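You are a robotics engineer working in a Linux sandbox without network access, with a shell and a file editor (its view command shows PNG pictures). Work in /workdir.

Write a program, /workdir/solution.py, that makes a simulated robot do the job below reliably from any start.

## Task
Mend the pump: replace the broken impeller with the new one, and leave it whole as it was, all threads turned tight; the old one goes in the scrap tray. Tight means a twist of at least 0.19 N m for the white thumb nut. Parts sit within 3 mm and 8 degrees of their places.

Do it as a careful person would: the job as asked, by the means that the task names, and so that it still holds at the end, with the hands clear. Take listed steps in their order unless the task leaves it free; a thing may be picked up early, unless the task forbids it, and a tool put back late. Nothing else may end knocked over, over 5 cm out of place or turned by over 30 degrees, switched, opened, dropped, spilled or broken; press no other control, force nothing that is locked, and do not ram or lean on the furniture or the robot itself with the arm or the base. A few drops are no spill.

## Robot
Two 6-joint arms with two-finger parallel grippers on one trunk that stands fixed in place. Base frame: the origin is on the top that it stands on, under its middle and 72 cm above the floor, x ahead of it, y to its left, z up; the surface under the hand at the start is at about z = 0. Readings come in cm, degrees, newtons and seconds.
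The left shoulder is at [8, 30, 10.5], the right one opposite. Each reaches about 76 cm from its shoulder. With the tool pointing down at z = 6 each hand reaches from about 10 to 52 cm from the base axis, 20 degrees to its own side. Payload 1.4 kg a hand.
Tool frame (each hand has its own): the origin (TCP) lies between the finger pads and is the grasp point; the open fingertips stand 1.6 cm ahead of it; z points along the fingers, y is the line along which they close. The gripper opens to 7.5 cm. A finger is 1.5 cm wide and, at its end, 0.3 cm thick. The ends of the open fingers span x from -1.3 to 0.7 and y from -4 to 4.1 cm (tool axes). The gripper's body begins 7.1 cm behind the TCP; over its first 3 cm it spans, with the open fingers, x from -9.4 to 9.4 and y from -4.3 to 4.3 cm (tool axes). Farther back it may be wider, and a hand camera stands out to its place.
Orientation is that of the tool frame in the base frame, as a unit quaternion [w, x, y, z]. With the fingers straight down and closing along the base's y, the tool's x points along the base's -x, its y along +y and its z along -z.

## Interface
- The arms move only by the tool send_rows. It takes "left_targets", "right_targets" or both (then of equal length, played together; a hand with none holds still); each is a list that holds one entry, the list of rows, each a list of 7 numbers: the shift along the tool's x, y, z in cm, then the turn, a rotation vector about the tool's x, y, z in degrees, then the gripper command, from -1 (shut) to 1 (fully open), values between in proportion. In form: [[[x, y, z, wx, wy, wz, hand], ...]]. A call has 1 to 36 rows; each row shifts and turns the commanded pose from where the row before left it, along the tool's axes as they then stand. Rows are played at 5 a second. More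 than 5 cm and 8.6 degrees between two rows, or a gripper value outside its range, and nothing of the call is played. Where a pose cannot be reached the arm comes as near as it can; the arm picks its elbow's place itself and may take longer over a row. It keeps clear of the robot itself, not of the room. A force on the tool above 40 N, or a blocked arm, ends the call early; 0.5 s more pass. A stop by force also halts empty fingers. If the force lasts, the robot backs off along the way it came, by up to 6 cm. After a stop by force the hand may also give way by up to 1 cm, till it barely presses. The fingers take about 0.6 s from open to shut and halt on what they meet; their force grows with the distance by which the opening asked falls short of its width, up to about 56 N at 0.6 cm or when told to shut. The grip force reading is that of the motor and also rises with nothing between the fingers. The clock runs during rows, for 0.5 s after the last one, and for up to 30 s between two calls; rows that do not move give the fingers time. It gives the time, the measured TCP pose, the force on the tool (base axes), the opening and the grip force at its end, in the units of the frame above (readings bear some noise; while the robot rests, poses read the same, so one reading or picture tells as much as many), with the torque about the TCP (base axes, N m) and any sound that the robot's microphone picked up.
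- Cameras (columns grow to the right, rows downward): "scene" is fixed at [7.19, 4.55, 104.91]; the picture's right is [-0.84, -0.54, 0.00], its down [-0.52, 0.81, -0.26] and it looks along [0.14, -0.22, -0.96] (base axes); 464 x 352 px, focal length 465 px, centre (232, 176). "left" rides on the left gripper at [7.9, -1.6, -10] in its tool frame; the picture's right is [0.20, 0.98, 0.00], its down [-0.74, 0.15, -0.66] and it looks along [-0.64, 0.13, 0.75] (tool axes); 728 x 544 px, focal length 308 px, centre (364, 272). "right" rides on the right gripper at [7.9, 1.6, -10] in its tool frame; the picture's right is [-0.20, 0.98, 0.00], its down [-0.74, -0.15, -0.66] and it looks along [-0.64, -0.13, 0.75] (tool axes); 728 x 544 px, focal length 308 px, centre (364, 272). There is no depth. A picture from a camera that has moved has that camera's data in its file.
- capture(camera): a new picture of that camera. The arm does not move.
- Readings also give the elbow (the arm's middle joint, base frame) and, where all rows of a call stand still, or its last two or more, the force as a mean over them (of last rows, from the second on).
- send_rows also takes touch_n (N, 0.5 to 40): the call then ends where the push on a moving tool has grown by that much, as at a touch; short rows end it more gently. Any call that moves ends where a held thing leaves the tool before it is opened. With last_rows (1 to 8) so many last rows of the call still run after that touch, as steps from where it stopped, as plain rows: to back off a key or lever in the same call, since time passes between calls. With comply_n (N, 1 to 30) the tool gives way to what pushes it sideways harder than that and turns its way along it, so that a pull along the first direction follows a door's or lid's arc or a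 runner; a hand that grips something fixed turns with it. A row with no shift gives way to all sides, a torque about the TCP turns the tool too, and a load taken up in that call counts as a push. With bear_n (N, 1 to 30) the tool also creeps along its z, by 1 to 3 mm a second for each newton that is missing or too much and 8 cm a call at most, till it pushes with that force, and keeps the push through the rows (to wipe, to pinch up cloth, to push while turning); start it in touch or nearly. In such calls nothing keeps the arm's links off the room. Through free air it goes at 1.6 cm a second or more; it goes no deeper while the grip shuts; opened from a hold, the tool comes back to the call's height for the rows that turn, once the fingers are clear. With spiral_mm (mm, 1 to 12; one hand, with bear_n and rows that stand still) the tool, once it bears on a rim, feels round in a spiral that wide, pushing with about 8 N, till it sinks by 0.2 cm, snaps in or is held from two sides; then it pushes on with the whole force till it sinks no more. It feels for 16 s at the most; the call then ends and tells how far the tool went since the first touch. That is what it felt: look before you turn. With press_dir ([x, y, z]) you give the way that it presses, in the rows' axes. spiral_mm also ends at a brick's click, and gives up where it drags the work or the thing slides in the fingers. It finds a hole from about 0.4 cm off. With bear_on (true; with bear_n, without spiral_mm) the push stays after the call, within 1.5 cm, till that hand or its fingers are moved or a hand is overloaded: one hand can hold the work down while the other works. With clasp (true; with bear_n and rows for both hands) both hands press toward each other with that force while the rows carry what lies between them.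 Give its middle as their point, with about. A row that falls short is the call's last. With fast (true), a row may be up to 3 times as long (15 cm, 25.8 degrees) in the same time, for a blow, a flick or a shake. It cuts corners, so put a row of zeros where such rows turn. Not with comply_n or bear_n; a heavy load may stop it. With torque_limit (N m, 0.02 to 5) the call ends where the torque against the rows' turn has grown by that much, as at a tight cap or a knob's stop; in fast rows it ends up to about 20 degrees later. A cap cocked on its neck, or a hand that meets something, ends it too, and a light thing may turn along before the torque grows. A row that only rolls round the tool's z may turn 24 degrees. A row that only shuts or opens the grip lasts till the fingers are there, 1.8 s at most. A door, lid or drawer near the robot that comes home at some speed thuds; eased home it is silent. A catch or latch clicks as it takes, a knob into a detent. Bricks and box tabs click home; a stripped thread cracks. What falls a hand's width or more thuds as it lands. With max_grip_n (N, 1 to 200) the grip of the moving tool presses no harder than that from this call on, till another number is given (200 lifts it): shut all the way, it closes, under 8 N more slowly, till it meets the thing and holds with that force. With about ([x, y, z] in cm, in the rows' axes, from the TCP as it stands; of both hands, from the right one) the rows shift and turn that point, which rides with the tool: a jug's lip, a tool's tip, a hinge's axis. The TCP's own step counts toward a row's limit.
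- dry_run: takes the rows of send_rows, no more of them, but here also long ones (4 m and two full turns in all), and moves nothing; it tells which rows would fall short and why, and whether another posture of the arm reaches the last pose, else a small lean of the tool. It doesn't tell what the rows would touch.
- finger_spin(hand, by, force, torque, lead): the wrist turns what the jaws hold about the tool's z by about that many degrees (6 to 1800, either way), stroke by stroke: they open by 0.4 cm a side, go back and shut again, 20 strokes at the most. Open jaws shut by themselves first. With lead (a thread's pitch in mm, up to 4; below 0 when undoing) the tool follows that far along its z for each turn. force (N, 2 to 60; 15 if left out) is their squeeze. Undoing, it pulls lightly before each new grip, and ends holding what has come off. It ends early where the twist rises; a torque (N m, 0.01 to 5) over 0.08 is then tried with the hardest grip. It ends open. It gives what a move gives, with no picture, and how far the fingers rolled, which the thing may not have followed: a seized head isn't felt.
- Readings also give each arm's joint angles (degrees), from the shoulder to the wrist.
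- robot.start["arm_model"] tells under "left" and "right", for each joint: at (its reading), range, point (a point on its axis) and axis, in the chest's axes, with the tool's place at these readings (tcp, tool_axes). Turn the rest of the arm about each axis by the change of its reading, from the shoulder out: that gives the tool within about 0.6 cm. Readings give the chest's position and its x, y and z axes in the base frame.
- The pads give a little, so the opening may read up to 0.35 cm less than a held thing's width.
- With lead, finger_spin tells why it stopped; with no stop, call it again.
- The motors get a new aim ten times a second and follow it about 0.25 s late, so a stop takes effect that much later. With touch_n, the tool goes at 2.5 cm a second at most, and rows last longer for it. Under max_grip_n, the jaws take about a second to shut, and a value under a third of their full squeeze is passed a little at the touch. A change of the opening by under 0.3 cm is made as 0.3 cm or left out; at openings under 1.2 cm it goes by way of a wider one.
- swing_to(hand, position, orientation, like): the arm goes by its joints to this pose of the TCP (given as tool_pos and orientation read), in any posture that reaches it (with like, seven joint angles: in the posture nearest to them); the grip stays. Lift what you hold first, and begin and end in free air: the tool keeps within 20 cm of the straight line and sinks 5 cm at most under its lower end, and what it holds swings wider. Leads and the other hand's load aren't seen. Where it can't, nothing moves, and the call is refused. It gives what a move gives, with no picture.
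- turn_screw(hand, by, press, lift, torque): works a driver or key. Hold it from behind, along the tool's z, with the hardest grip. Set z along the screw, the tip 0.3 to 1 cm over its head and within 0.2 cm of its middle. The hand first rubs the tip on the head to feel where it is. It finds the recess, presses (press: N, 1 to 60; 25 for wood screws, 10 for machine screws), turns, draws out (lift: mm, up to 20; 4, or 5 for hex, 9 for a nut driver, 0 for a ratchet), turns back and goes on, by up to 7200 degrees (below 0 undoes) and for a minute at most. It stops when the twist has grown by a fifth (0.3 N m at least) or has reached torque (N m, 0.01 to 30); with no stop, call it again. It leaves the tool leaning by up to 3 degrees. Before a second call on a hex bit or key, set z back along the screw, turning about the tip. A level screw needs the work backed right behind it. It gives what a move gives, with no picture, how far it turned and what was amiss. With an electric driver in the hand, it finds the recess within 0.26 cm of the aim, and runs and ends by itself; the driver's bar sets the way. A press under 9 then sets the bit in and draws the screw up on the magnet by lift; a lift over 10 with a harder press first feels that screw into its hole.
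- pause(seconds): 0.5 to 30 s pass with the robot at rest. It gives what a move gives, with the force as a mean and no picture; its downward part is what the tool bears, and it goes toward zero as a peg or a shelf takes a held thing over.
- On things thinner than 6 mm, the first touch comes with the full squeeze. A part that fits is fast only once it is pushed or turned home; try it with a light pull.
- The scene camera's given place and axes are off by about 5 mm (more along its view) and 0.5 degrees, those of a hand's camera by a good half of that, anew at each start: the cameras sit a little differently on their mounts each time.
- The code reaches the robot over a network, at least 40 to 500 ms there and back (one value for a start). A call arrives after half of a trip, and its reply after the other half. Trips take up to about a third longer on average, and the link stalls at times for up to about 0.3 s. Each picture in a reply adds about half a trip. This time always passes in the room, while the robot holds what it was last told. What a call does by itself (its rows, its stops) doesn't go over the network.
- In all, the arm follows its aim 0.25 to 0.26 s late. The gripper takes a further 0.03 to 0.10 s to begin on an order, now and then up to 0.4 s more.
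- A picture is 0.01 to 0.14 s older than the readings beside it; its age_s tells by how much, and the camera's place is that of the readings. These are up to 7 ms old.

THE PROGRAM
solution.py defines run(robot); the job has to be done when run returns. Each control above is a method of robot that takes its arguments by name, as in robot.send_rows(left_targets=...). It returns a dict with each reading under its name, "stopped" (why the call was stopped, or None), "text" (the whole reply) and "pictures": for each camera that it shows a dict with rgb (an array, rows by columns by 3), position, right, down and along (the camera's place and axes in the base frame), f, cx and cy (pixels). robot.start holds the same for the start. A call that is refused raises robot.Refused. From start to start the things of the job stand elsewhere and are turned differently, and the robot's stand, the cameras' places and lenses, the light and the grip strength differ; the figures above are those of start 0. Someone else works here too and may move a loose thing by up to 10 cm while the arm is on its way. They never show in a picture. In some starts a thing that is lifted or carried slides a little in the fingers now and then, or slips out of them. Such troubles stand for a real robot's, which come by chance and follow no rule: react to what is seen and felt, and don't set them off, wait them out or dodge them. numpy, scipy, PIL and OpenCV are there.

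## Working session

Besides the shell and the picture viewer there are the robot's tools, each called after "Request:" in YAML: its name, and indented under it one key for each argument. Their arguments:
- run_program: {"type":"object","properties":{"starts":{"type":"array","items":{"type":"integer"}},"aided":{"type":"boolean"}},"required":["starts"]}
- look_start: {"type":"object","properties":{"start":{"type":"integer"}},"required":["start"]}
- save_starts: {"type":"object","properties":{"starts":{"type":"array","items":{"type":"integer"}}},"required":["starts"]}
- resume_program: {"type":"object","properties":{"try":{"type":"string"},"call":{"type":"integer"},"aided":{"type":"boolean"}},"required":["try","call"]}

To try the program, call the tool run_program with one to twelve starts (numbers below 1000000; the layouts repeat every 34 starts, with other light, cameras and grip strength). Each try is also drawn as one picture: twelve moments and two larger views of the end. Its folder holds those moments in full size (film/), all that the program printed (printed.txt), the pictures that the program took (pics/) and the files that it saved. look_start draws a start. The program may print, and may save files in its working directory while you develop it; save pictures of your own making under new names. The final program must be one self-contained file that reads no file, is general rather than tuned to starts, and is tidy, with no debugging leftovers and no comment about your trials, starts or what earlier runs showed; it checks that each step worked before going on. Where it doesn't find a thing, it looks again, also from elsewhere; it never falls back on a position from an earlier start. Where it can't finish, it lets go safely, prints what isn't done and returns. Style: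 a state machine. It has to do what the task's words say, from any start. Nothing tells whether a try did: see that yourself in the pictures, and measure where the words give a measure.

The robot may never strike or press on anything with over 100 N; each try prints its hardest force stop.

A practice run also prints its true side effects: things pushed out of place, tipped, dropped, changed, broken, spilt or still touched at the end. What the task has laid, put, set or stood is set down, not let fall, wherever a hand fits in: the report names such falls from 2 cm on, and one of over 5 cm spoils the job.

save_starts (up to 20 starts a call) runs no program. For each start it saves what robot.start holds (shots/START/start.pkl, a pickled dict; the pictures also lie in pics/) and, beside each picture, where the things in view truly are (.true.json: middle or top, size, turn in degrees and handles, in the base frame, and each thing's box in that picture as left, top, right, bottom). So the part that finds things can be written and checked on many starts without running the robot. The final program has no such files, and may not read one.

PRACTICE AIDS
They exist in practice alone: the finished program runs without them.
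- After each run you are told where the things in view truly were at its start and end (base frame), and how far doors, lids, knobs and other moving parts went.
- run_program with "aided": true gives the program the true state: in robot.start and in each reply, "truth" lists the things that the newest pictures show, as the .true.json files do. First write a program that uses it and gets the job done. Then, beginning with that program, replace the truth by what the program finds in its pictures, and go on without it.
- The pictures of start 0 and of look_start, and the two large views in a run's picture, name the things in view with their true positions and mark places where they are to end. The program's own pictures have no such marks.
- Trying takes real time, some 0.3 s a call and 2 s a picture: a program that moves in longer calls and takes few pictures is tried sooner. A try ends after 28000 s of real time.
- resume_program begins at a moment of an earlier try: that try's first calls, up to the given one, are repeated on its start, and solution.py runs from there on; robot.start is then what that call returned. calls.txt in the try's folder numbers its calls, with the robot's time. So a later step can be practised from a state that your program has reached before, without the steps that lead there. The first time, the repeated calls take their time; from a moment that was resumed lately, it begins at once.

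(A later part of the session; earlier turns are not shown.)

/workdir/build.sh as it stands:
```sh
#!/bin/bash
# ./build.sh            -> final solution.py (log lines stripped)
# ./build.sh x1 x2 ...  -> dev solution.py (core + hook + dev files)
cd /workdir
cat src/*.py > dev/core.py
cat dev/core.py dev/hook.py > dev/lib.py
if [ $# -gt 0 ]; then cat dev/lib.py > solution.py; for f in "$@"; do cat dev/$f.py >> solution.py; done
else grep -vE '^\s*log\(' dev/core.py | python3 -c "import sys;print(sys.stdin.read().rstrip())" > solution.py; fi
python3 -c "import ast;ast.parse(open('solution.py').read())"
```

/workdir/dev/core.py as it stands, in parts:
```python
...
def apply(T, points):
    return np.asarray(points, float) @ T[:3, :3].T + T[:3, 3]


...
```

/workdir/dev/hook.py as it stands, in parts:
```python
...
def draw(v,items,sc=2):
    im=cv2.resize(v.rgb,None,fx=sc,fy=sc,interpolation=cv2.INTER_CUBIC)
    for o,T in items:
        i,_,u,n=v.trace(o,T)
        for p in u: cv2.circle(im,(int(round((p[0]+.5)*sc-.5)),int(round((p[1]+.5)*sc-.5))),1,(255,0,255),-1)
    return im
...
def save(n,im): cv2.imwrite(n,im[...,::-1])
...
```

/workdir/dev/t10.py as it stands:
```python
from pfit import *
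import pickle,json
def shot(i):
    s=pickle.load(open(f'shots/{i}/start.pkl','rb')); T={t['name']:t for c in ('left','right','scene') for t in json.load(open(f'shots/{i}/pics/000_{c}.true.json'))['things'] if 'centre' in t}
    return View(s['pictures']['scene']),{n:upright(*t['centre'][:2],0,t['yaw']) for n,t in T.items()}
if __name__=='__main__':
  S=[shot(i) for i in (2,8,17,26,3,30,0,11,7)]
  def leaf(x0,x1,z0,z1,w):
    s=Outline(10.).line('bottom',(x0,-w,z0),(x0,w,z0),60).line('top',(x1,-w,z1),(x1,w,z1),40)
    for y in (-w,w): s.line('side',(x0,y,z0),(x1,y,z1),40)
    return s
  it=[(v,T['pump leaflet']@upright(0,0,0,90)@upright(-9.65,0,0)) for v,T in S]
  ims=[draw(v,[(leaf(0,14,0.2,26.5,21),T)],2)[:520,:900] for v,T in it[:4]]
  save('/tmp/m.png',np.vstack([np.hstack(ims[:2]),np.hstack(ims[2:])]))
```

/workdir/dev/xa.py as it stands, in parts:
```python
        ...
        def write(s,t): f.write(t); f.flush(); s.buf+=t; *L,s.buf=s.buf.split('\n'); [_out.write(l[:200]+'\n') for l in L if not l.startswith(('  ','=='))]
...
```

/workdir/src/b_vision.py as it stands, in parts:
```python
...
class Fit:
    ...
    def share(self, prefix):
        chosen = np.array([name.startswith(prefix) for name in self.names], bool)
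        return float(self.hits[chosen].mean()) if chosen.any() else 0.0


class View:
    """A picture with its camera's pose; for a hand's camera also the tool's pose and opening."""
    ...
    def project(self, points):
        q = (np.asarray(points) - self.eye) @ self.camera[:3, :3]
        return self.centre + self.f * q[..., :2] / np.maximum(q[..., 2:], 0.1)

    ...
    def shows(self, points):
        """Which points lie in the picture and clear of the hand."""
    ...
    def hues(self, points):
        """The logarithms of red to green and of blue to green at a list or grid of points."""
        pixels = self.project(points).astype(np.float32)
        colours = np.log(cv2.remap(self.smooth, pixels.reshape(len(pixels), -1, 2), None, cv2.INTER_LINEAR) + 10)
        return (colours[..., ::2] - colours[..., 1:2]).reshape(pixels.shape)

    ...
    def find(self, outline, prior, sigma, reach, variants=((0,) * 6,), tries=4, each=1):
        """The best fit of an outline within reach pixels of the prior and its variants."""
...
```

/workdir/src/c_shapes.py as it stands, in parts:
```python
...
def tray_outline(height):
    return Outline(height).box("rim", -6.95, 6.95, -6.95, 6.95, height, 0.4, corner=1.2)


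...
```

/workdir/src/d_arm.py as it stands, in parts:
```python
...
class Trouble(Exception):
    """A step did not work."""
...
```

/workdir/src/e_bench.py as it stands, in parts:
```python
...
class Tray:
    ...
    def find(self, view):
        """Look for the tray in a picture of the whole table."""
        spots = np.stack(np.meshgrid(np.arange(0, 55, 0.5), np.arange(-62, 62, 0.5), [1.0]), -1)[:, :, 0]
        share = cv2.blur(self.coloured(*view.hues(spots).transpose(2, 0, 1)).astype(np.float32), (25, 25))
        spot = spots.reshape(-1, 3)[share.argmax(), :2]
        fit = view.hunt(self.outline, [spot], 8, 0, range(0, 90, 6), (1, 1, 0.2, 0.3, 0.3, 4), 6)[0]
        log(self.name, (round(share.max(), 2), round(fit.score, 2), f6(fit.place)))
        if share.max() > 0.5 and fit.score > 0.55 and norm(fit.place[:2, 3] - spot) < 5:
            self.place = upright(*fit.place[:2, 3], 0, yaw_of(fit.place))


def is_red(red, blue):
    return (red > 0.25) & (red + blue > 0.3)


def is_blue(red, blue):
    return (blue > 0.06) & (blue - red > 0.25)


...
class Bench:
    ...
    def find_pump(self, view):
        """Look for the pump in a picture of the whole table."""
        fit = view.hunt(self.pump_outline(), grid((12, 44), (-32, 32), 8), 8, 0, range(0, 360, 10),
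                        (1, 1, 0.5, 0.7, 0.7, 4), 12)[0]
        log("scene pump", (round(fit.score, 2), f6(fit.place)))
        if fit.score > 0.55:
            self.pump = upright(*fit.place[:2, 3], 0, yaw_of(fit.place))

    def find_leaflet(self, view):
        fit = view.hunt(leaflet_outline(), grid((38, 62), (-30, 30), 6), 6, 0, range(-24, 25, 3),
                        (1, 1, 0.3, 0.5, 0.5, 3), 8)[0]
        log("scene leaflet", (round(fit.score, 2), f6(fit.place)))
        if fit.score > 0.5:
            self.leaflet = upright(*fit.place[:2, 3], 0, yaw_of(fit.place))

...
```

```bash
    def yaw_at(self, spot, part, floor=0.0):
        """A yaw at which the hand can take or leave the part at this spot, or None."""
        spot = np.asarray(spot)[:2]
        return self.best_yaw(spot, (floor + part.hold, self.bench.passing_height(spot) + part.hold))

    def move(self, *steps, **options):
        """Play the steps, and notice if the load is lost; gives why it stopped, or None."""
        stop = self.arm.go(*steps, **options)
        if self.load and self.arm.gap < self.load.width - 0.7:
            log("dropped", self.arm)
            part, self.load = self.load, None
            part.place = levelled(self.arm.tool @ part.held, 0)
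            raise Dropped(part)
        return stop

    def glide(self, *steps, **options):
        """Play steps that should meet nothing."""
        stop = self.move(*steps, **options)
        if stop:
            raise Trouble(f"the {self.arm.side} arm was stopped: {stop}")

    def route(self, target, pull):
        """Tool poses round the arm's foot, over the target; midway they are drawn in by pull."""
        hang = self.load.hold if self.load else 0.0
        ends = []
        for grip in (self.grip, target @ inv(LEANING)):
            out = self.outward(grip[:3, 3])
            ends.append(np.array([norm(grip[:2, 3] - self.arm.base), out, wrap(yaw_of(grip) - out), grip[2, 3]]))
        change = ends[1] - ends[0]
        length = np.hypot(abs(change[0]) + 2 * pull, np.radians(change[1]) * ends[0][0])
        path = []
        for t in np.linspace(0, 1, int(max(length / 2.5, abs(change[1] + change[2]) / 12)) + 2):
            radius, out, roll, z = ends[0] + t * change
            spot = self.arm.base + polar(radius - pull * np.sin(np.pi * t), out)
            path.append(gripping(*spot, max(z, self.bench.passing_height(spot) + hang), out + roll))
        return path

    def travel(self, target, rest=4):
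        """Go up, across and down again to a tool pose."""
        routes = (self.route(target, pull) for pull in (0, 3, 6, 9))
        path = min(routes, key=lambda route: sum(not self.is_free(tool) for tool in route))
        self.glide(path[0], 1, *path[1:], 1, target, rest, shift=3.0, turn=14)

    def stand_by(self, azimuth, radius=27.0):
        """Hold the open, empty hand high, at this angle from straight ahead toward its own side."""
        arm = self.arm
        yaw = -azimuth * arm.mirror
        lifted = shifted(arm.tool, (0, 0, max(14.5 - arm.tool[2, 3], 0)))
        self.glide(7.5, lifted, pointing_down(*(arm.base + polar(radius, yaw)), 15.5, yaw), 4)

    def park(self):
        yaw = -30 * self.arm.mirror
        self.travel(gripping(*(self.arm.base + polar(22, yaw)), 13.5, yaw), 2)

    def arc(self, centre, start, end, rate):
        """Tool poses round an upright line, from one (height, yaw) to another."""
        count = int(np.ceil(abs(end[1] - start[1]) / rate + 1e-6))
        return [gripping(*centre[:2], *step) for step in np.linspace(start, end, count + 1)[1:]]

    # ---- looking

    def check_camera(self):
        for azimuth, radius in ((0, 27), (15, 24), (-15, 27), (30, 28)):
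            self.stand_by(azimuth, radius)
            if self.arm.find_fingers():
                return
        raise Trouble(f"the {self.arm.side} camera does not make out its fingers")

    def calibrate(self, name, outline, expected, height):
        """Learn the arm's errors from three views of a level thing; gives that thing's pose."""
        middle, place, views = pose(outline.middle), expected, 0
        for rolls in ((0, 20, -20, 40, -40), (-70, -50, -30), (70, 50, 30)):
            yaw = self.best_yaw(place[:2, 3], [height], rolls)
            if yaw is None:
                continue
            self.travel(gripping(*place[:2, 3], height, yaw), 6)
            view = self.arm.look()
            variants = spread_over((0,), (-2, 2), (-3, 3)) if views else spread_over((-0.8, 0, 0.8), (-4, 0, 4), (-4, 0, 4))
            fit = view.find(outline, place, (2, 2, 2, 5, 5, 5), 35 if views else 100, variants, tries=8)
            log("first", view, fit)
            if fit.score > 0.6:
                place = self.arm.learn(view, fit.place @ middle, name, expected @ middle) @ inv(middle)
                place, views = levelled(place, outline.middle[2]), views + 1
        if not views:
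            raise Trouble(f"the {self.arm.side} camera does not find the {name}")
        return place

    def see_pump(self, view=None, must=True):
        """Update the pump's pose from a picture."""
        view, bench = view or self.arm.look(), self.bench
        shape = bench.pump_outline()
        if self.load:
            shape.join(self.load.outline, inv(bench.pump) @ view.tool @ self.load.held, edges=False)
        fit = view.find(shape, bench.pump, (0.6, 0.6, 0.3, 0.8, 0.8, 2), 14)
        if fit.score < 0.6:
            fit = view.find(shape, bench.pump, (2, 2, 0.3, 0.8, 0.8, 5), 50, spread_over(yaw=range(-9, 10, 3)), 8)
        log("pump", view, fit)
        if fit.score > 0.55:
            bench.pump = levelled(fit.place, 9)
        elif must:
            raise Trouble("the pump is not where it was")
        return fit

    def see_load(self, view):
        """Update how the load sits in the fingers."""
        part = self.load
        fit = view.find(part.outline, view.tool @ part.held, (0.2, 0.2, 0.08, 2, 2, 2), 10)
        log("load", view, fit)
        if fit.score > 0.5:
            part.held = inv(view.tool) @ fit.place

    def is_part(self, view, part, fit):
        """Whether a fit is a good one of this part, rather than of another or of the table's grain."""
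        others = [p.place[:2, 3] for p in self.bench.parts if p is not part and p.place is not None]
        return (fit.score > 0.6 and fit.count > 0.4 * len(part.outline.points)
                and all(norm(fit.place[:2, 3] - spot) > 1.5 for spot in others) and stands_out(view, part, fit.place))

    def see_part(self, part, reach=14, turns=(0,)):
        """Update the pose of a part on the bench from a picture; whether it is there."""
        view = self.arm.look()
        fit = view.find(part.outline, part.place, (1, 1, 0.15, 1, 1, 5), reach, spread_over(yaw=turns), 6)
        log(part.name, view, fit)
        if not self.is_part(view, part, fit):
            return False
        part.place = levelled(fit.place, part.outline.middle[2])
        return True

    def search(self, part):
        """Look for a part all round the place where it was."""
        centre, floor = part.place[:2, 3], part.place[2, 3]
        yaws = yaw_of(part.place) + (np.arange(-60, 60, 5) if part.radius > 2 else np.zeros(1))
        for away, roll in ((0, 0), (0, 60), (0, -60), (8, 0), (-8, 0)):
            yaw = self.outward(centre) + roll
            spots = (centre + polar(away - back, yaw) for back in (5, 8, 11, 14))
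            spot = next((s for s in spots if self.can_reach(s, [13], yaw)), None)
            if spot is None:
                continue
            self.travel(gripping(*spot, 13, yaw))
            view = self.arm.look()
            spots = [centre + step for step in grid((-12, 12), (-12, 12), 4)]
            for fit in view.hunt(part.outline, spots, 4, floor, yaws, (1, 1, 0.3, 1, 1, 5), 12):
                log("search", view, fit)
                if self.is_part(view, part, fit):
                    part.place = levelled(fit.place, part.outline.middle[2])
                    return
        raise Trouble(f"the {part.name} is not to be found")

    # ---- picking up

    def shut_on(self, part, place):
        """Shut the fingers on a part that stands at this pose."""
        arm = self.arm
        arm.go(0.0, 2)
        log("shut", arm)
        if abs(arm.gap - part.width) > 0.35:
            raise Trouble(f"the fingers did not get the {part.name}")
        part.held = inv(arm.tool) @ place
        part.held[1, 3] -= apply(part.held, (0, 0, part.hold + 0.6))[1]
        part.place, part.fitted, self.load = None, False, part

    def pick_yaw(self, part, for_pump):
        """The yaw to grip a lying part at, such that the hand can also bring it to its seat."""
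        spot, floor = part.place[:2, 3], part.place[2, 3]
        seat = self.bench.pump @ part.seat
        options = []
        for roll in range(-100, 101, 10):
            yaw = self.outward(spot) + roll
            there = wrap(yaw + yaw_of(seat) - yaw_of(part.place) - self.outward(seat[:3, 3]), part.period)
            options.append((roll ** 2 + for_pump * there ** 2, yaw, self.outward(seat[:3, 3]) + there))
        for _, yaw, there in sorted(options):
            if self.can_reach(spot, (floor + part.hold, self.bench.passing_height(spot) + part.hold), yaw):
                if not for_pump or self.can_reach(seat[:2, 3], (seat[2, 3] + part.hold, 12 + part.hold), there):
                    return yaw
        raise Trouble(f"the {part.name} is out of reach")

    def pick_up(self, part, for_pump=True):
        """Take a part off the table or out of its tray."""
        arm = self.arm
        arm.go(min(part.width + 2.6, 7.5))
        turns = range(-30, 30, 5) if part is self.bench.new else (0,)
        for _ in range(4):
            expected, yaw = part.place, self.pick_yaw(part, for_pump)
            self.travel(gripping(*expected[:2, 3], expected[2, 3] + part.height + 1.2, yaw))
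            if not self.see_part(part, 60, turns):
                self.search(part)
            elif norm((part.place - expected)[:2, 3]) < 2.5:
                break
        else:
            raise Trouble(f"the {part.name} does not stay in its place")
        x, y, z = part.place[:3, 3]
        self.glide(gripping(x, y, z + part.height + 1.2, yaw), 1, gripping(x, y, z + part.hold + 0.6, yaw), 3, shift=1)
        if not self.see_part(part):
            raise Trouble(f"the {part.name} has gone from under the hand")
        x, y, z = part.place[:3, 3]
        arm.settle(gripping(x, y, z + part.hold, yaw), 0.12, 1.0)
        self.shut_on(part, part.place)
        self.glide(shifted(arm.aim, (0, 0, 1.5)), 1, shift=0.75)

    def take_out(self, part):
        """Draw the cover, the cap or the impeller straight up out of the pump."""
        arm, bench = self.arm, self.bench
        z = part.seat[2, 3] + part.hold
        clear = 12.0 + part.hold
        yaw = self.best_yaw(bench.pump[:2, 3], (z, clear))
        if yaw is None:
            raise Trouble(f"the {part.name} is out of reach")
        arm.go(part.width + 2.0)
        self.travel(gripping(*bench.pump[:2, 3], bench.passing_height(bench.pump[:2, 3]), yaw))
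        self.see_pump()
        self.glide(gripping(*bench.pump[:2, 3], z + 1, yaw), 3, shift=1.5)
        self.see_pump()
        x, y, floor = bench.pump[:3, 3]
        arm.settle(gripping(x, y, floor + z, yaw), 0.12, 1.0)
        self.shut_on(part, bench.pump @ part.seat)
        self.move(gripping(x, y, floor + z + 1.2, yaw), 2, shift=0.2)
        log("drawn", arm)
        if self.grip[2, 3] < floor + z + 0.7:
            self.leave_in_pump()
            raise Trouble(f"the {part.name} does not come out")
        self.glide(gripping(x, y, floor + clear, yaw), 3, shift=0.6)
        view = arm.look()
        self.see_load(view)
        self.see_pump(view, must=False)

    # ---- setting down

    def free_spot(self, part, other=None):
        """A clear spot on the table for a part, that this arm and the other one, if any, can reach."""
        bench, workers = self.bench, [self, other] if other else [self]
        pump = bench.pump[:2, 3]

        def merit(spot):
            room = min(bench.elbow_room(spot, part) - max(part.radius, 2.5), 3.0)
            return room - 0.05 * norm(spot - pump) - 0.04 * max(abs(norm(spot - w.arm.base) - 31) for w in workers)

        spots = [s for s in grid((12, 47), (-46, 46), 1.5)
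                 if norm(s - pump) > 14 and all(20 < norm(s - w.arm.base) < 48 for w in workers)]
        for spot in sorted(spots, key=merit, reverse=True):
            if bench.elbow_room(spot, part) > part.radius + 1 and all(w.yaw_at(spot, part) is not None for w in workers):
                return spot
        raise Trouble(f"there is no room to lay down the {part.name}")

    def set_down(self, spot, floor=0.0):
        """Lower the load till it stands at the spot, let go, and see that it is there."""
        part, arm = self.load, self.arm
        yaw = self.yaw_at(spot, part, floor)
        if yaw is None:
            raise Trouble(f"the place for the {part.name} is out of reach")
        self.travel(gripping(*spot, floor + part.hold + 1.5, yaw), 3)
        self.see_load(arm.look())
        for _ in range(3):
            foot = (arm.tool @ part.held)[2, 3] - floor
            stop = self.move(shifted(arm.aim, (0, 0, -max(foot, 0) - 0.8)), 2, shift=0.15, touch_n=6)
            log("touch", arm)
            if stop and (arm.tool @ part.held)[2, 3] < floor + 0.7:
                break
        part.place, self.load = levelled(arm.tool @ part.held, 0), None
        arm.go(part.width + 1.6, 1, shifted(arm.aim, (0, 0, part.height - part.hold + 1.2)), 4, shift=1.5)
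        self.see_part(part)

    # ---- fitting

    def over(self, goal, height):
        """The tool pose that holds the load this high over a pose in the pump."""
        return shifted(self.bench.pump @ goal, (0, 0, height)) @ inv(self.load.held)

    def height_over(self, goal):
        return float((self.arm.tool @ self.load.held - self.bench.pump @ goal)[2, 3])

    def bring(self):
        """Carry the load over its seat; gives the nearest pose in the pump in which it fits."""
        part, bench = self.load, self.bench
        seat = bench.pump @ part.seat
        facing = yaw_of(gripping(0, 0, 0, self.outward(seat[:3, 3])) @ part.held) - yaw_of(seat)
        goals = [part.seat @ upright(0, 0, 0, facing + wrap(-facing, part.period) + k * part.period)
                 for k in (0, -1, 1, -2, 2, -3, 3)]
        top = bench.passing_height(seat[:2, 3]) - part.seat[2, 3]
        goal = next((g for g in goals if self.is_free(self.over(g, 0)) and self.is_free(self.over(g, top))), goals[0])
        self.travel(self.over(goal, top))
        view = self.arm.look()
        self.see_load(view)
        self.see_pump(view)
        return goal

    def line_up(self, goal):
        """Hold the load just over its stud or shaft, by pictures that show both."""
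        arm, height = self.arm, self.load.entry + 0.35
        self.glide(self.over(goal, height + 0.5), 2, shift=1.5)
        for _ in range(4):
            arm.settle(self.over(goal, height))
            view = arm.look()
            self.see_load(view)
            self.see_pump(view, must=False)
            log("lined", (offset(self.bench.pump @ goal, arm.tool @ self.load.held), arm.reply["clock"]))
            if norm((self.over(goal, height) - arm.tool)[:2, 3]) < 0.1:
                break

    def press(self, force, seconds, **options):
        down = self.arm.tool[:3, :3].T @ (0, 0, -1)
        self.move(int(5 * seconds), bear_n=force, press_dir=[round(float(v), 3) for v in down], **options)
        log("press", self.arm)

    def lower(self, goal):
        """Lower the load until it meets something; gives its height over the goal."""
        depth = self.height_over(goal) + 0.5
        self.move(shifted(self.arm.aim, (0, 0, -depth)), 2, shift=0.15, touch_n=7)
        log("lower", self.arm)
        log("height", round(self.height_over(goal), 2))
        return self.height_over(goal)

    def fit_in(self, push):
        """Put the load on its shaft or studs and push it home."""
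        part = self.load
        goal = self.bring()
        for _ in range(3):
            self.line_up(goal)
            if self.lower(goal) > part.entry - 0.3:
                self.press(10, 1, spiral_mm=4)
            if self.height_over(goal) < part.entry - 0.2:
                self.press(push, 1.5 + 0.6 * self.height_over(goal))
                log("height", round(self.height_over(goal), 2))
            if self.height_over(goal) < 0.35:
                self.leave_in_pump()
                return
            self.move(shifted(self.arm.aim, (0, 0, part.entry + 0.6 - self.height_over(goal))), 2, shift=0.3)
        raise Trouble(f"the {part.name} does not go on")

    def leave_in_pump(self):
        part, arm = self.load, self.arm
        part.fitted, self.load = True, None
        arm.command = arm.read.copy()
        arm.go(part.width + 1.6, 1, shifted(arm.aim, (0, 0, part.height - part.hold + 0.8)), 4, shift=1.5)

    def stands_proud(self, part):
        """How far over its seat a fitted part is seen to be."""
        view = self.arm.look()
        self.see_pump(view)
        steps = spread_over(z=np.arange(-0.2, part.entry + 0.4, 0.1))
        fit = view.find(part.outline, self.bench.pump @ part.seat, (0.05, 0.05, 1, 1, 1, 3), 0, steps)
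        log("seated", view, fit)
        log("proud", offset(self.bench.pump @ part.seat, fit.place))
        return offset(self.bench.pump @ part.seat, fit.place)[2] if fit.score > 0.4 else part.entry

    # ---- threads

    def swing(self, nut):
        """The least, middle and greatest yaw at which the hand can turn a nut on its stud."""
        centre = (self.bench.pump @ nut.seat)[:2, 3]
        middle = self.best_yaw(centre, (8.7, 13.3))
        if middle is None:
            raise Trouble(f"{nut.name} is out of reach")
        ends = []
        for way in (-10, 10):
            yaw = middle
            while abs(yaw + way - self.outward(centre)) < 101 and self.can_reach(centre, (8.7, 10.6), yaw + way):
                yaw += way
            ends.append(yaw)
        return ends[0], middle, ends[1]

    def stroke(self, nut, rise, start, end, rate=14, **options):
        """Turn the open hand back to the yaw start, grip the nut that stands this high over its seat and turn it."""
        centre = (self.bench.pump @ nut.seat)[:3, 3]
        z, yaw = centre[2] + nut.hold + rise, yaw_of(self.grip)
        yaw = self.outward(centre) + wrap(yaw - self.outward(centre))
        ready = [3.9, *self.arc(centre, (z, yaw), (z, start), 22), 2, 0.0]
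        turning = [*self.arc(centre, (z, start), (z + (end - start) / 3600, end), rate), 1]
        if options:
            self.glide(*ready, turn=24)
            stop = self.move(*turning, turn=rate + 0.4, **options)
        else:
            stop = self.glide(*ready, *turning, turn=24)
        log("stroke", self.arm)
        if abs(self.arm.gap - nut.width) > 0.35:
            raise Trouble(f"the fingers did not get {nut.name}")
        return stop

    def comes_off(self):
        """Pull lightly on the gripped nut; whether it follows."""
        before, aim = self.grip[2, 3], self.arm.aim
        for lift, least in ((0.45, 0.2), (0.9, 0.55)):
            self.move(shifted(aim, (0, 0, lift + before - (aim @ inv(LEANING))[2, 3])), 2, shift=0.25)
            log("pull", self.arm)
            if self.grip[2, 3] - before < least:
                self.move(aim)
                return False
        return True

    def reach_down_to(self, nut, rise, middle, yaw):
        """Bring the open fingers round a nut on its stud, at this yaw."""
        self.arm.go(4.0)
        self.travel(gripping(*(self.bench.pump @ nut.seat)[:2, 3], 11.5, middle))
        self.see_pump()
        centre = (self.bench.pump @ nut.seat)[:3, 3]
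        self.glide(*self.arc(centre, (11.5, middle), (10.8, yaw), 20), 2, turn=24)
        self.glide(gripping(*centre[:2], centre[2] + nut.hold + rise, yaw), 1, shift=1)

    def unscrew(self, nut):
        """Turn a nut off its stud and lift it."""
        low, middle, high = self.swing(nut)
        self.reach_down_to(nut, 0, middle, low)
        for count in range(int(9 * 360 / (high - low))):
            rise = min(count * (high - low) / 3600, 0.6)
            self.stroke(nut, rise, low, high)
            if (count + 1) * (high - low) > 5.2 * 360 and self.comes_off():
                break
            if count % 3 == 2:
                self.see_pump()
        else:
            raise Trouble(f"{nut.name} does not come off")
        nut.fitted, nut.held, self.load = False, inv(LEANING) @ upright(0, 0, -nut.hold), nut
        centre, z = (self.bench.pump @ nut.seat)[:3, 3], self.grip[2, 3] + 0.5
        self.glide(gripping(*centre[:2], z, high), *self.arc(centre, (z, high), (13.3, middle), 14), 1, turn=24)

    def start_thread(self):
        """Set the nut in the hand on its stud and turn it till it holds."""
        nut, arm = self.load, self.arm
        low, middle, high = self.swing(nut)
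        self.bring()
        yaw = yaw_of(self.grip)
        for _ in range(4):
            centre = (self.bench.pump @ nut.seat)[:3, 3]
            yaw = self.outward(centre) + wrap(yaw - self.outward(centre))
            self.glide(*self.arc(centre, (self.grip[2, 3], yaw), (10.8, high), 14), 2, turn=24)
            goal = nut.seat @ upright(0, 0, 0, yaw_of(arm.tool @ nut.held) - yaw_of(self.bench.pump))
            self.line_up(goal)
            height = self.lower(goal) - 0.12
            count = int((high - low) / 12)
            self.move(*(self.over(goal @ upright(0, 0, 0, (low - high) * k / count), height - 0.06 * k / count)
                        for k in range(count + 1)), 1, turn=24)
            log("started", arm)
            if not self.comes_off():
                nut.fitted, self.load = True, None
                return
            yaw = low
        raise Trouble(f"{nut.name} does not take its thread")

    def run_down(self, nut):
        """Turn a started nut till it bears on the cover."""
        low, middle, high = self.swing(nut)
        for count in range(1, int(9 * 360 / (high - low))):
            rise = max(0.6 - count * (high - low) / 3600, 0.0)
            near = (count + 1) * (high - low) > 5.1 * 360
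            if count % 3 == 1:
                self.see_pump()
            if self.stroke(nut, rise, high, low, 8 if near else 14, torque_limit=0.25):
                return
        raise Trouble(f"{nut.name} does not come to its seat")

    def tighten(self, nut):
        """Turn a seated nut on in small steps till the wrist feels it tight."""
        arm = self.arm
        low, middle, high = self.swing(nut)
        start = min(max(middle + 20, low + 70), high)
        self.stroke(nut, 0, start, start - 4, 4)
        centre = (self.bench.pump @ nut.seat)[:3, 3]
        z = centre[2] + nut.hold
        for yaw in np.arange(start - 8, low - 1, -3.0):
            self.move(gripping(*centre[:2], z, yaw), 1)
            log("twist", arm)
            if arm.torque[2] > self.TIGHT:
                break
        else:
            raise Trouble(f"{nut.name} does not get tight")
        arm.go(4.0, 1, gripping(*centre[:2], z + 2.2, yaw), 4, shift=1.5)


E
cat > src/g_job.py <<'E'
# ---------------------------------------------------------------- the job, as a state machine

class Job:
    """Each state is a method that does one step, checks it and gives the next state."""

    TRIES = 4

    def __init__(self, robot):
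        self.robot, self.bench = robot, Bench()
        self.workers = [Worker(Arm(robot, side), self.bench) for side in ("right", "left")]
        self.main, self.helper = self.workers
        self.tight = set()
        self.scrapped = False
        self.state = self.survey
        self.failures = 0

    def run(self):
        while self.state:
            log("STATE", self)
            try:
                self.state, self.failures = self.state(), 0
            except (Trouble, self.robot.Refused) as trouble:
                print(f"{self.state.__name__}: {trouble}")
                self.failures += 1
                if self.failures >= self.TRIES:
                    self.give_up()
                    return
                self.recover(trouble)

    # ---- getting ready

    def survey(self):
        """Find the things on the table, moving the arms where they hide one."""
        bench = self.bench
        for azimuth in (None, 30, -30, 0):
            if azimuth is not None:
                for worker in self.workers:
                    worker.stand_by(azimuth, 24)
            view = View(self.robot.capture(camera="scene")["pictures"]["scene"])
            if bench.pump is None:
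                bench.find_pump(view)
            if bench.leaflet is None:
                bench.find_leaflet(view)
            for tray in (bench.scrap, bench.spares):
                if tray.place is None:
                    tray.find(view)
            if all(found is not None for found in (bench.pump, bench.leaflet, bench.scrap.place, bench.spares.place)):
                return self.get_ready
        raise Trouble("the pump, the leaflet or a tray is not to be seen")

    def get_ready(self):
        """Give the pump to the nearer arm, calibrate that on it and plan where the parts will lie."""
        bench = self.bench
        self.main, self.helper = sorted(self.workers, key=lambda w: norm(bench.pump[:2, 3] - w.arm.base))
        self.helper.stand_by(30, 22)
        self.main.check_camera()
        seen = self.main.calibrate("pump", bench.pump_outline(), bench.pump, 13.6)
        shift = (*(seen - bench.pump)[:2, 3], 0)
        bench.pump, bench.leaflet = seen, shifted(bench.leaflet, shift)
        for tray in (bench.scrap, bench.spares):
            tray.place = shifted(tray.place, shift)
        bench.new.place = bench.spares.place @ pose((0, 0, Tray.FLOOR))
        if self.main.yaw_at(bench.new.place[:2, 3], bench.new, Tray.FLOOR) is None:
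            bench.new.berth = self.main.free_spot(bench.new, self.helper)
        return self.fetch_spare

    def fetch_spare(self):
        """If the new impeller is beyond the main arm's reach, the other arm sets it nearer."""
        bench, new = self.bench, self.bench.new
        if new.berth is not None:
            self.main.park()
            self.wake_helper(bench.spares)
            self.helper.pick_up(new, for_pump=False)
            self.helper.set_down(new.berth)
            self.helper.park()
        if self.scrap_spot(self.main) is None:
            bench.old.berth = self.main.free_spot(bench.old, self.helper)
        for part in (bench.cover, *bench.nuts, bench.cap):
            part.berth = self.main.free_spot(part)
            log("berth", part.berth)
        return self.take_off_nut

    def wake_helper(self, tray):
        if not self.helper.arm.sightings:
            self.helper.check_camera()
            tray.place = self.helper.calibrate(tray.name, tray.outline, tray.place, 8.0)
            if tray is self.bench.spares:
                self.bench.new.place = tray.place @ pose((0, 0, Tray.FLOOR))

    def scrap_spot(self, worker):
        """A spot in the scrap tray that this arm reaches, or None."""
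        centre = self.bench.scrap.place[:2, 3]
        spots = (centre - polar(nearer, worker.outward(centre)) for nearer in (0, 2))
        return next((s for s in spots if worker.yaw_at(s, self.bench.old, Tray.FLOOR) is not None), None)

    # ---- taking the pump apart

    def take_off_nut(self):
        nut = next((nut for nut in self.bench.nuts if nut.fitted), None)
        if nut is None:
            return self.take_off_cover
        self.main.unscrew(nut)
        self.main.set_down(nut.berth)
        return self.take_off_nut

    def lay_aside(self, part):
        if part.fitted:
            self.main.take_out(part)
            self.main.set_down(part.berth)

    def take_off_cover(self):
        self.lay_aside(self.bench.cover)
        return self.take_off_cap

    def take_off_cap(self):
        self.lay_aside(self.bench.cap)
        return self.scrap_old_impeller

    def scrap_old_impeller(self):
        bench, old, worker = self.bench, self.bench.old, self.main
        if old.berth is not None:
            self.lay_aside(old)
            self.main.park()
            self.wake_helper(bench.scrap)
            worker = self.helper
        if old.fitted:
            worker.take_out(old)
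        else:
            worker.pick_up(old, for_pump=False)
        worker.set_down(self.scrap_spot(worker), Tray.FLOOR)
        if outside_box(bench.scrap.place, old.place[:3, 3], 4.5, 4.5) > 0:
            raise Trouble("the old impeller is not in the scrap tray")
        self.scrapped = True
        if worker is self.helper:
            worker.park()
        return self.fit_new_impeller

    # ---- putting it together

    def put_on(self, part, push):
        if not part.fitted:
            self.main.pick_up(part)
            self.main.fit_in(push)
        if self.main.stands_proud(part) > 0.25:
            print(f"the {part.name} is not home")

    def fit_new_impeller(self):
        self.put_on(self.bench.new, 8)
        return self.fit_cap

    def fit_cap(self):
        self.put_on(self.bench.cap, 28)
        return self.fit_cover

    def fit_cover(self):
        self.put_on(self.bench.cover, 8)
        return self.screw_on_nut

    def screw_on_nut(self):
        nut = next((nut for nut in self.bench.nuts if nut not in self.tight), None)
        if nut is None:
            return self.stand_clear
        if nut.fitted:
            _, middle, high = self.main.swing(nut)
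            self.main.reach_down_to(nut, 0.3, middle, high)
        else:
            self.main.pick_up(nut)
            self.main.start_thread()
        self.main.run_down(nut)
        self.main.tighten(nut)
        if self.main.stands_proud(nut) > 0.25:
            print(f"{nut.name} is not home")
        self.tight.add(nut)
        return self.screw_on_nut

    def stand_clear(self):
        self.main.park()
        print("The pump is mended.")

    # ---- when a step fails

    def recover(self, trouble):
        pass

    def give_up(self):
        print("Not done:", self.state.__name__)


def run(robot):
    Job(robot).run()
E
python3 - <<'E'
s=open('/workdir/dev/hook.py').read()
s=s.replace('''    else: print(f"  #{_N[0]} {tag}",''','''    elif type(x).__name__=='Job':
        print(f"== {x.state.__name__} #{_N[0]} t={x.main.arm.reply['clock']}"); checkpoint(x,x.state.__name__,False)
    else: print(f"  #{_N[0]} {tag}",''')
s=s.replace('def checkpoint(obj,tag):','def checkpoint(obj,tag,say=True):').replace("""'wb')); print(f'== state {tag} at call {_N[0]}')""","""'wb'))""")
open('/workdir/dev/hook.py','w').write(s)
E
cat > dev/xa.py <<'E'
import sys as _sys
def run(robot):
    _out=_sys.stdout; f=open('log.txt','w')
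    class Tee:
        def write(s,t): f.write(t); f.flush(); s.buf+=t; *L,s.buf=s.buf.split('\n'); [_out.write(l[:200]+'\n') for l in L if not l.startswith(('  ','=='))]
        def flush(s): pass
    t=_sys.stdout=Tee(); t.buf=''
    robot=_SPY[0]=Spy(robot)
    job=restore(robot,BLOB) if 'BLOB' in globals() else Job(robot)
    if 'BLOB' in globals():
        fresh=Bench()
        for p,q in zip(job.bench.parts,fresh.parts):
            for k,v in vars(q).items():
                if k not in ('fitted','berth','place','held'): setattr(p,k,v)
    if 'TRIES' in globals(): Job.TRIES=TRIES
    try: job.run()
    finally: _sys.stdout=_out
E
echo "TRIES=1" > dev/one.py; ./build.sh one xa; python3 -m pyflakes solution.py 2>&1 | head; cat > dev/t13.py <<'E'
from t10 import *
import lib
for i in range(36):
    v,T=shot(i); b=Bench(); out=[]
    lib.log=lambda a,x: out.append(x[:2])
    for t,n in ((b.scrap,'scrap tray'),(b.spares,'blue spares tray')):
        t.find(v); out.append(None if t.place is None else round(norm((t.place-T[n])[:2,3]),1))
    print(i,*out,end=' | ' if i%2==0 else '\n')
E
python3 dev/t13.py | sed 's/np.float32//g'
```

```text
python3.13: No module named pyflakes
0 ((0.46), 0.54) None ((0.76), 1.0) 1.3 | 1 ((0.75), 0.49) None ((0.73), 0.79) 1.1
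2 ((0.87), 0.76) 0.8 ((0.79), 0.81) 0.7 | 3 ((0.86), 0.83) 0.7 ((0.81), 0.88) 0.7
4 ((0.52), 0.89) 0.8 ((0.2), 0.64) None | 5 ((0.9), 0.96) 0.8 ((0.72), 0.88) 0.2
6 ((0.85), 0.65) 1.3 ((0.8), 0.96) 1.0 | 7 ((0.15), 0.38) None ((0.81), 1.0) 0.5
8 ((0.43), 0.79) None ((0.6), 0.6) 1.5 | 9 ((0.48), 0.43) None ((0.82), 0.99) 2.5
10 ((0.8), 0.63) 0.7 ((0.76), 0.71) 0.4 | 11 ((0.31), 0.55) None ((0.8), 0.9) 0.4
12 ((0.91), 0.88) 1.8 ((0.48), 0.74) None | 13 ((0.15), 0.49) None ((0.82), 0.91) 0.3
14 ((0.9), 0.72) 1.0 ((0.78), 0.79) 0.2 | 15 ((0.8), 0.51) None ((0.76), 0.79) 1.6
16 ((0.62), 0.74) 1.0 ((0.69), 1.0) 1.1 | 17 ((0.83), 0.99) 1.7 ((0.52), 0.66) 1.2
18 ((0.43), 0.64) None ((0.51), 0.96) 0.9 | 19 ((0.48), 0.66) None ((0.63), 0.88) 0.9
20 ((0.61), 0.58) 0.6 ((0.81), 0.88) 0.7 | 21 ((0.13), 0.38) None ((0.67), 0.77) 0.6
22 ((0.57), 0.63) 0.3 ((0.79), 1.0) 1.1 | 23 ((0.35), 0.4) None ((0.81), 0.95) 1.2
24 ((0.91), 0.88) 1.1 ((0.74), 0.92) 0.6 | 25 ((0.18), 0.49) None ((0.77), 1.0) 1.6
26 ((0.53), 1.0) 0.7 ((0.42), 0.65) None | 27 ((0.89), 0.71) 1.2 ((0.73), 0.81) 0.9
28 ((0.91), 0.94) 0.9 ((0.75), 0.87) 0.4 | 29 ((0.84), 0.64) 1.5 ((0.7), 0.84) 1.0
30 ((0.82), 0.97) 1.8 ((0.53), 0.57) 1.4 | 31 ((0.89), 0.79) 0.2 ((0.73), 0.95) 0.4
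32 ((0.26), 0.59) None ((0.55), 0.88) 0.3 | 33 ((0.17), 0.47) None ((0.35), 1.0) None
34 ((0.71), 0.97) 0.8 ((0.12), 0.4) None | 35 ((0.75), 0.58) 1.0 ((0.73), 0.84) 1.0
```

```bash
cd /workdir; cat > dev/t14.py <<'E'
from t10 import *
S=[shot(i) for i in range(36)]
g=np.array([(x,y,.4) for x in np.arange(-6,6.1,1) for y in np.arange(-6,6.1,1) if x*x+y*y>16])
for i in (1,4,8,12,15,18,26,33,34,3):
    v,T=S[i]; spots=np.array([(x,y,0) for x in range(5,45,2) for y in range(-40,40,2)]); spots=spots[v.shows(spots)]
    print(i,'wood',np.median(v.hues(spots),0),'red',np.percentile(v.hues(apply(T['scrap tray'],g)),75,0),'blue',np.median(v.hues(apply(T['blue spares tray'],g)),0))
ims=[]
for i,n,h in ((1,'scrap tray',2.5),(15,'scrap tray',2.5),(8,'scrap tray',2.5),(3,'scrap tray',2.5),(33,'blue spares tray',1.2),(34,'blue spares tray',1.2),(4,'blue spares tray',1.2),(12,'blue spares tray',1.2)):
    v,T=S[i]; f=v.find(tray_outline(h),T[n],(1,1,.2,.3,.3,2),12); im=np.pad(draw(v,[(tray_outline(h),f.place)],4),((220,220),(220,220),(0,0))); c=(v.project(T[n][:3,3])*4+220).astype(int); ims.append(im[c[1]-220:c[1]+220,c[0]-220:c[0]+220])
save('/tmp/m.png',np.vstack([np.hstack(ims[:4]),np.hstack(ims[4:])]))
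E
python3 dev/t14.py
```

```text
1 wood [ 0.07 -0.14] red [ 0.48 -0.06] blue [-0.3   0.17]
4 wood [ 0.13 -0.22] red [ 0.73 -0.1 ] blue [-0.12  0.1 ]
8 wood [ 0.14 -0.34] red [ 0.65 -0.17] blue [-0.25  0.12]
12 wood [ 0.12 -0.19] red [ 0.76 -0.09] blue [-0.15  0.12]
15 wood [ 0.13 -0.21] red [ 0.6  -0.09] blue [-0.17  0.12]
18 wood [ 0.14 -0.24] red [ 0.55 -0.15] blue [-0.17  0.1 ]
26 wood [ 0.13 -0.27] red [ 0.67 -0.17] blue [-0.   -0.05]
33 wood [ 0.2  -0.28] red [ 0.33 -0.11] blue [-0.14  0.09]
34 wood [ 0.14 -0.25] red [ 0.67 -0.07] blue [-0.  0.]
3 wood [ 0.14 -0.23] red [ 0.61 -0.13] blue [-0.22  0.16]
```

View /tmp/m.png

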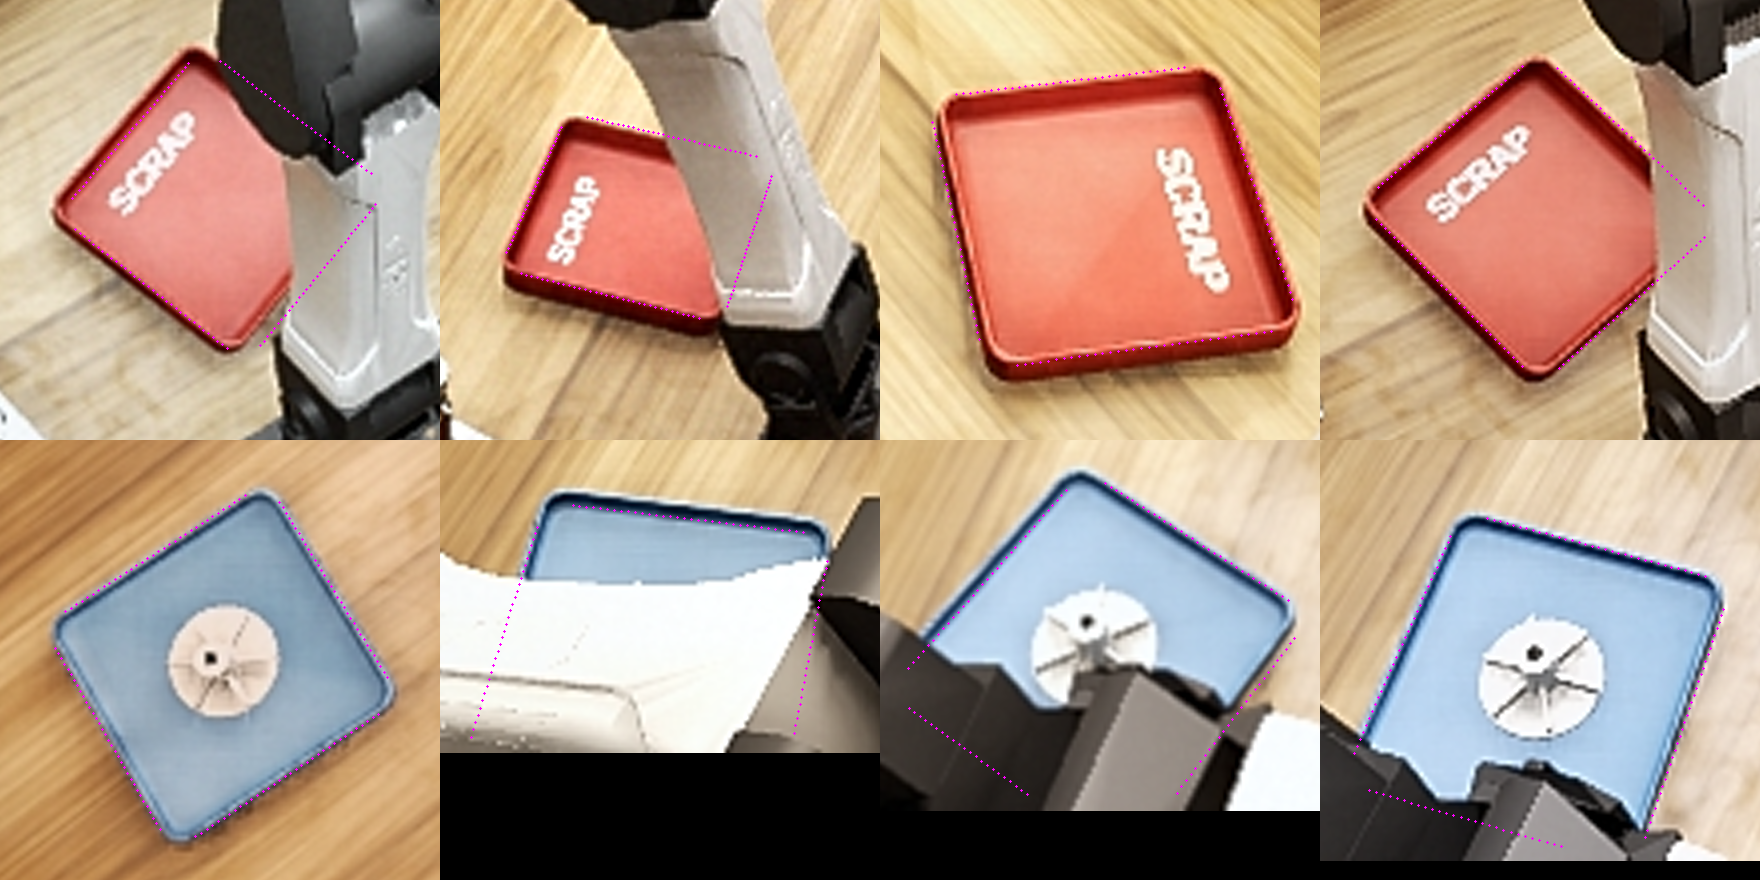

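```bash
cd /workdir; python3 - <<'E'
s=open('src/e_bench.py').read()
s=s.replace("(red > 0.25) & (red + blue > 0.3)","(red > 0.28) & (red + blue > 0.2)").replace("(blue > 0.06) & (blue - red > 0.25)","(blue > 0.03) & (blue - red > 0.13)")
s=s.replace("if share.max() > 0.5 and fit.score > 0.55","if share.max() > 0.45 and fit.score > 0.6")
open('src/e_bench.py','w').write(s)
s=open('src/g_job.py').read()
old=s[s.index("            view = View(self.robot.capture(camera=\"scene\")"):s.index("        raise Trouble(\"the pump, the leaflet")]
new='''            for camera in ("scene",) if azimuth in (None, 30) else ("scene", "left", "right"):
                view = View(self.robot.capture(camera=camera)["pictures"][camera])
                if bench.pump is None:
                    bench.find_pump(view)
                if bench.leaflet is None:
                    bench.find_leaflet(view)
                for tray in (bench.scrap, bench.spares):
                    if tray.place is None:
                        tray.find(view)
                if all(pose_ is not None for pose_ in (bench.pump, bench.leaflet, bench.scrap.place, bench.spares.place)):
                    return self.get_ready
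'''
s=s.replace(old,new.replace('pose_','found'))
open('src/g_job.py','w').write(s)
E
./build.sh one xa; python3 dev/t13.py | sed 's/np.float32//g' | awk '{print}' | tr -d '()' | cut -c1-110 | head -18
```

```text
0 0.5, 0.54 None 0.8, 1.0 1.3 | 1 0.8, 0.49 None 0.77, 0.79 1.1
2 0.91, 0.76 0.8 0.81, 0.81 0.7 | 3 0.91, 0.83 0.7 0.83, 0.88 0.7
4 0.89, 0.89 0.8 0.55, 0.65 0.2 | 5 0.92, 0.96 0.8 0.74, 0.85 0.2
6 0.88, 0.65 1.3 0.83, 0.96 1.0 | 7 0.19, 0.38 None 0.83, 1.0 0.5
8 0.78, 0.86 0.8 0.64, 0.6 1.5 | 9 0.5, 0.43 None 0.84, 0.98 2.5
10 0.84, 0.63 0.7 0.78, 0.71 0.4 | 11 0.48, 0.55 None 0.82, 0.9 0.4
12 0.93, 0.88 1.8 0.76, 0.74 1.4 | 13 0.16, 0.49 None 0.84, 0.91 0.3
14 0.92, 0.72 1.0 0.8, 0.79 0.2 | 15 0.82, 0.51 None 0.83, 0.79 1.6
16 0.65, 0.74 1.0 0.82, 1.0 1.1 | 17 0.87, 0.99 1.7 0.57, 0.66 1.2
18 0.84, 0.64 1.1 0.82, 0.94 1.1 | 19 0.86, 0.67 1.0 0.8, 0.89 0.9
20 0.64, 0.58 None 0.82, 0.9 0.7 | 21 0.16, 0.44 None 0.77, 0.77 0.6
22 0.65, 0.63 0.3 0.81, 0.99 0.5 | 23 0.37, 0.43 None 0.84, 0.95 1.2
24 0.93, 0.86 1.1 0.78, 0.92 0.6 | 25 0.24, 0.49 None 0.81, 1.0 1.6
26 0.9, 1.0 0.7 0.44, 0.65 None | 27 0.92, 0.67 1.3 0.77, 0.81 0.9
28 0.92, 0.94 0.9 0.78, 0.87 0.4 | 29 0.87, 0.64 1.5 0.73, 0.84 1.0
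30 0.91, 0.97 1.8 0.56, 0.57 None | 31 0.91, 0.79 0.2 0.77, 0.95 0.4
32 0.46, 0.59 None 0.8, 0.88 0.4 | 33 0.2, 0.47 None 0.8, 1.0 0.2
34 0.91, 0.97 0.8 0.32, 0.4 None | 35 0.78, 0.58 None 0.76, 0.84 1.0
```

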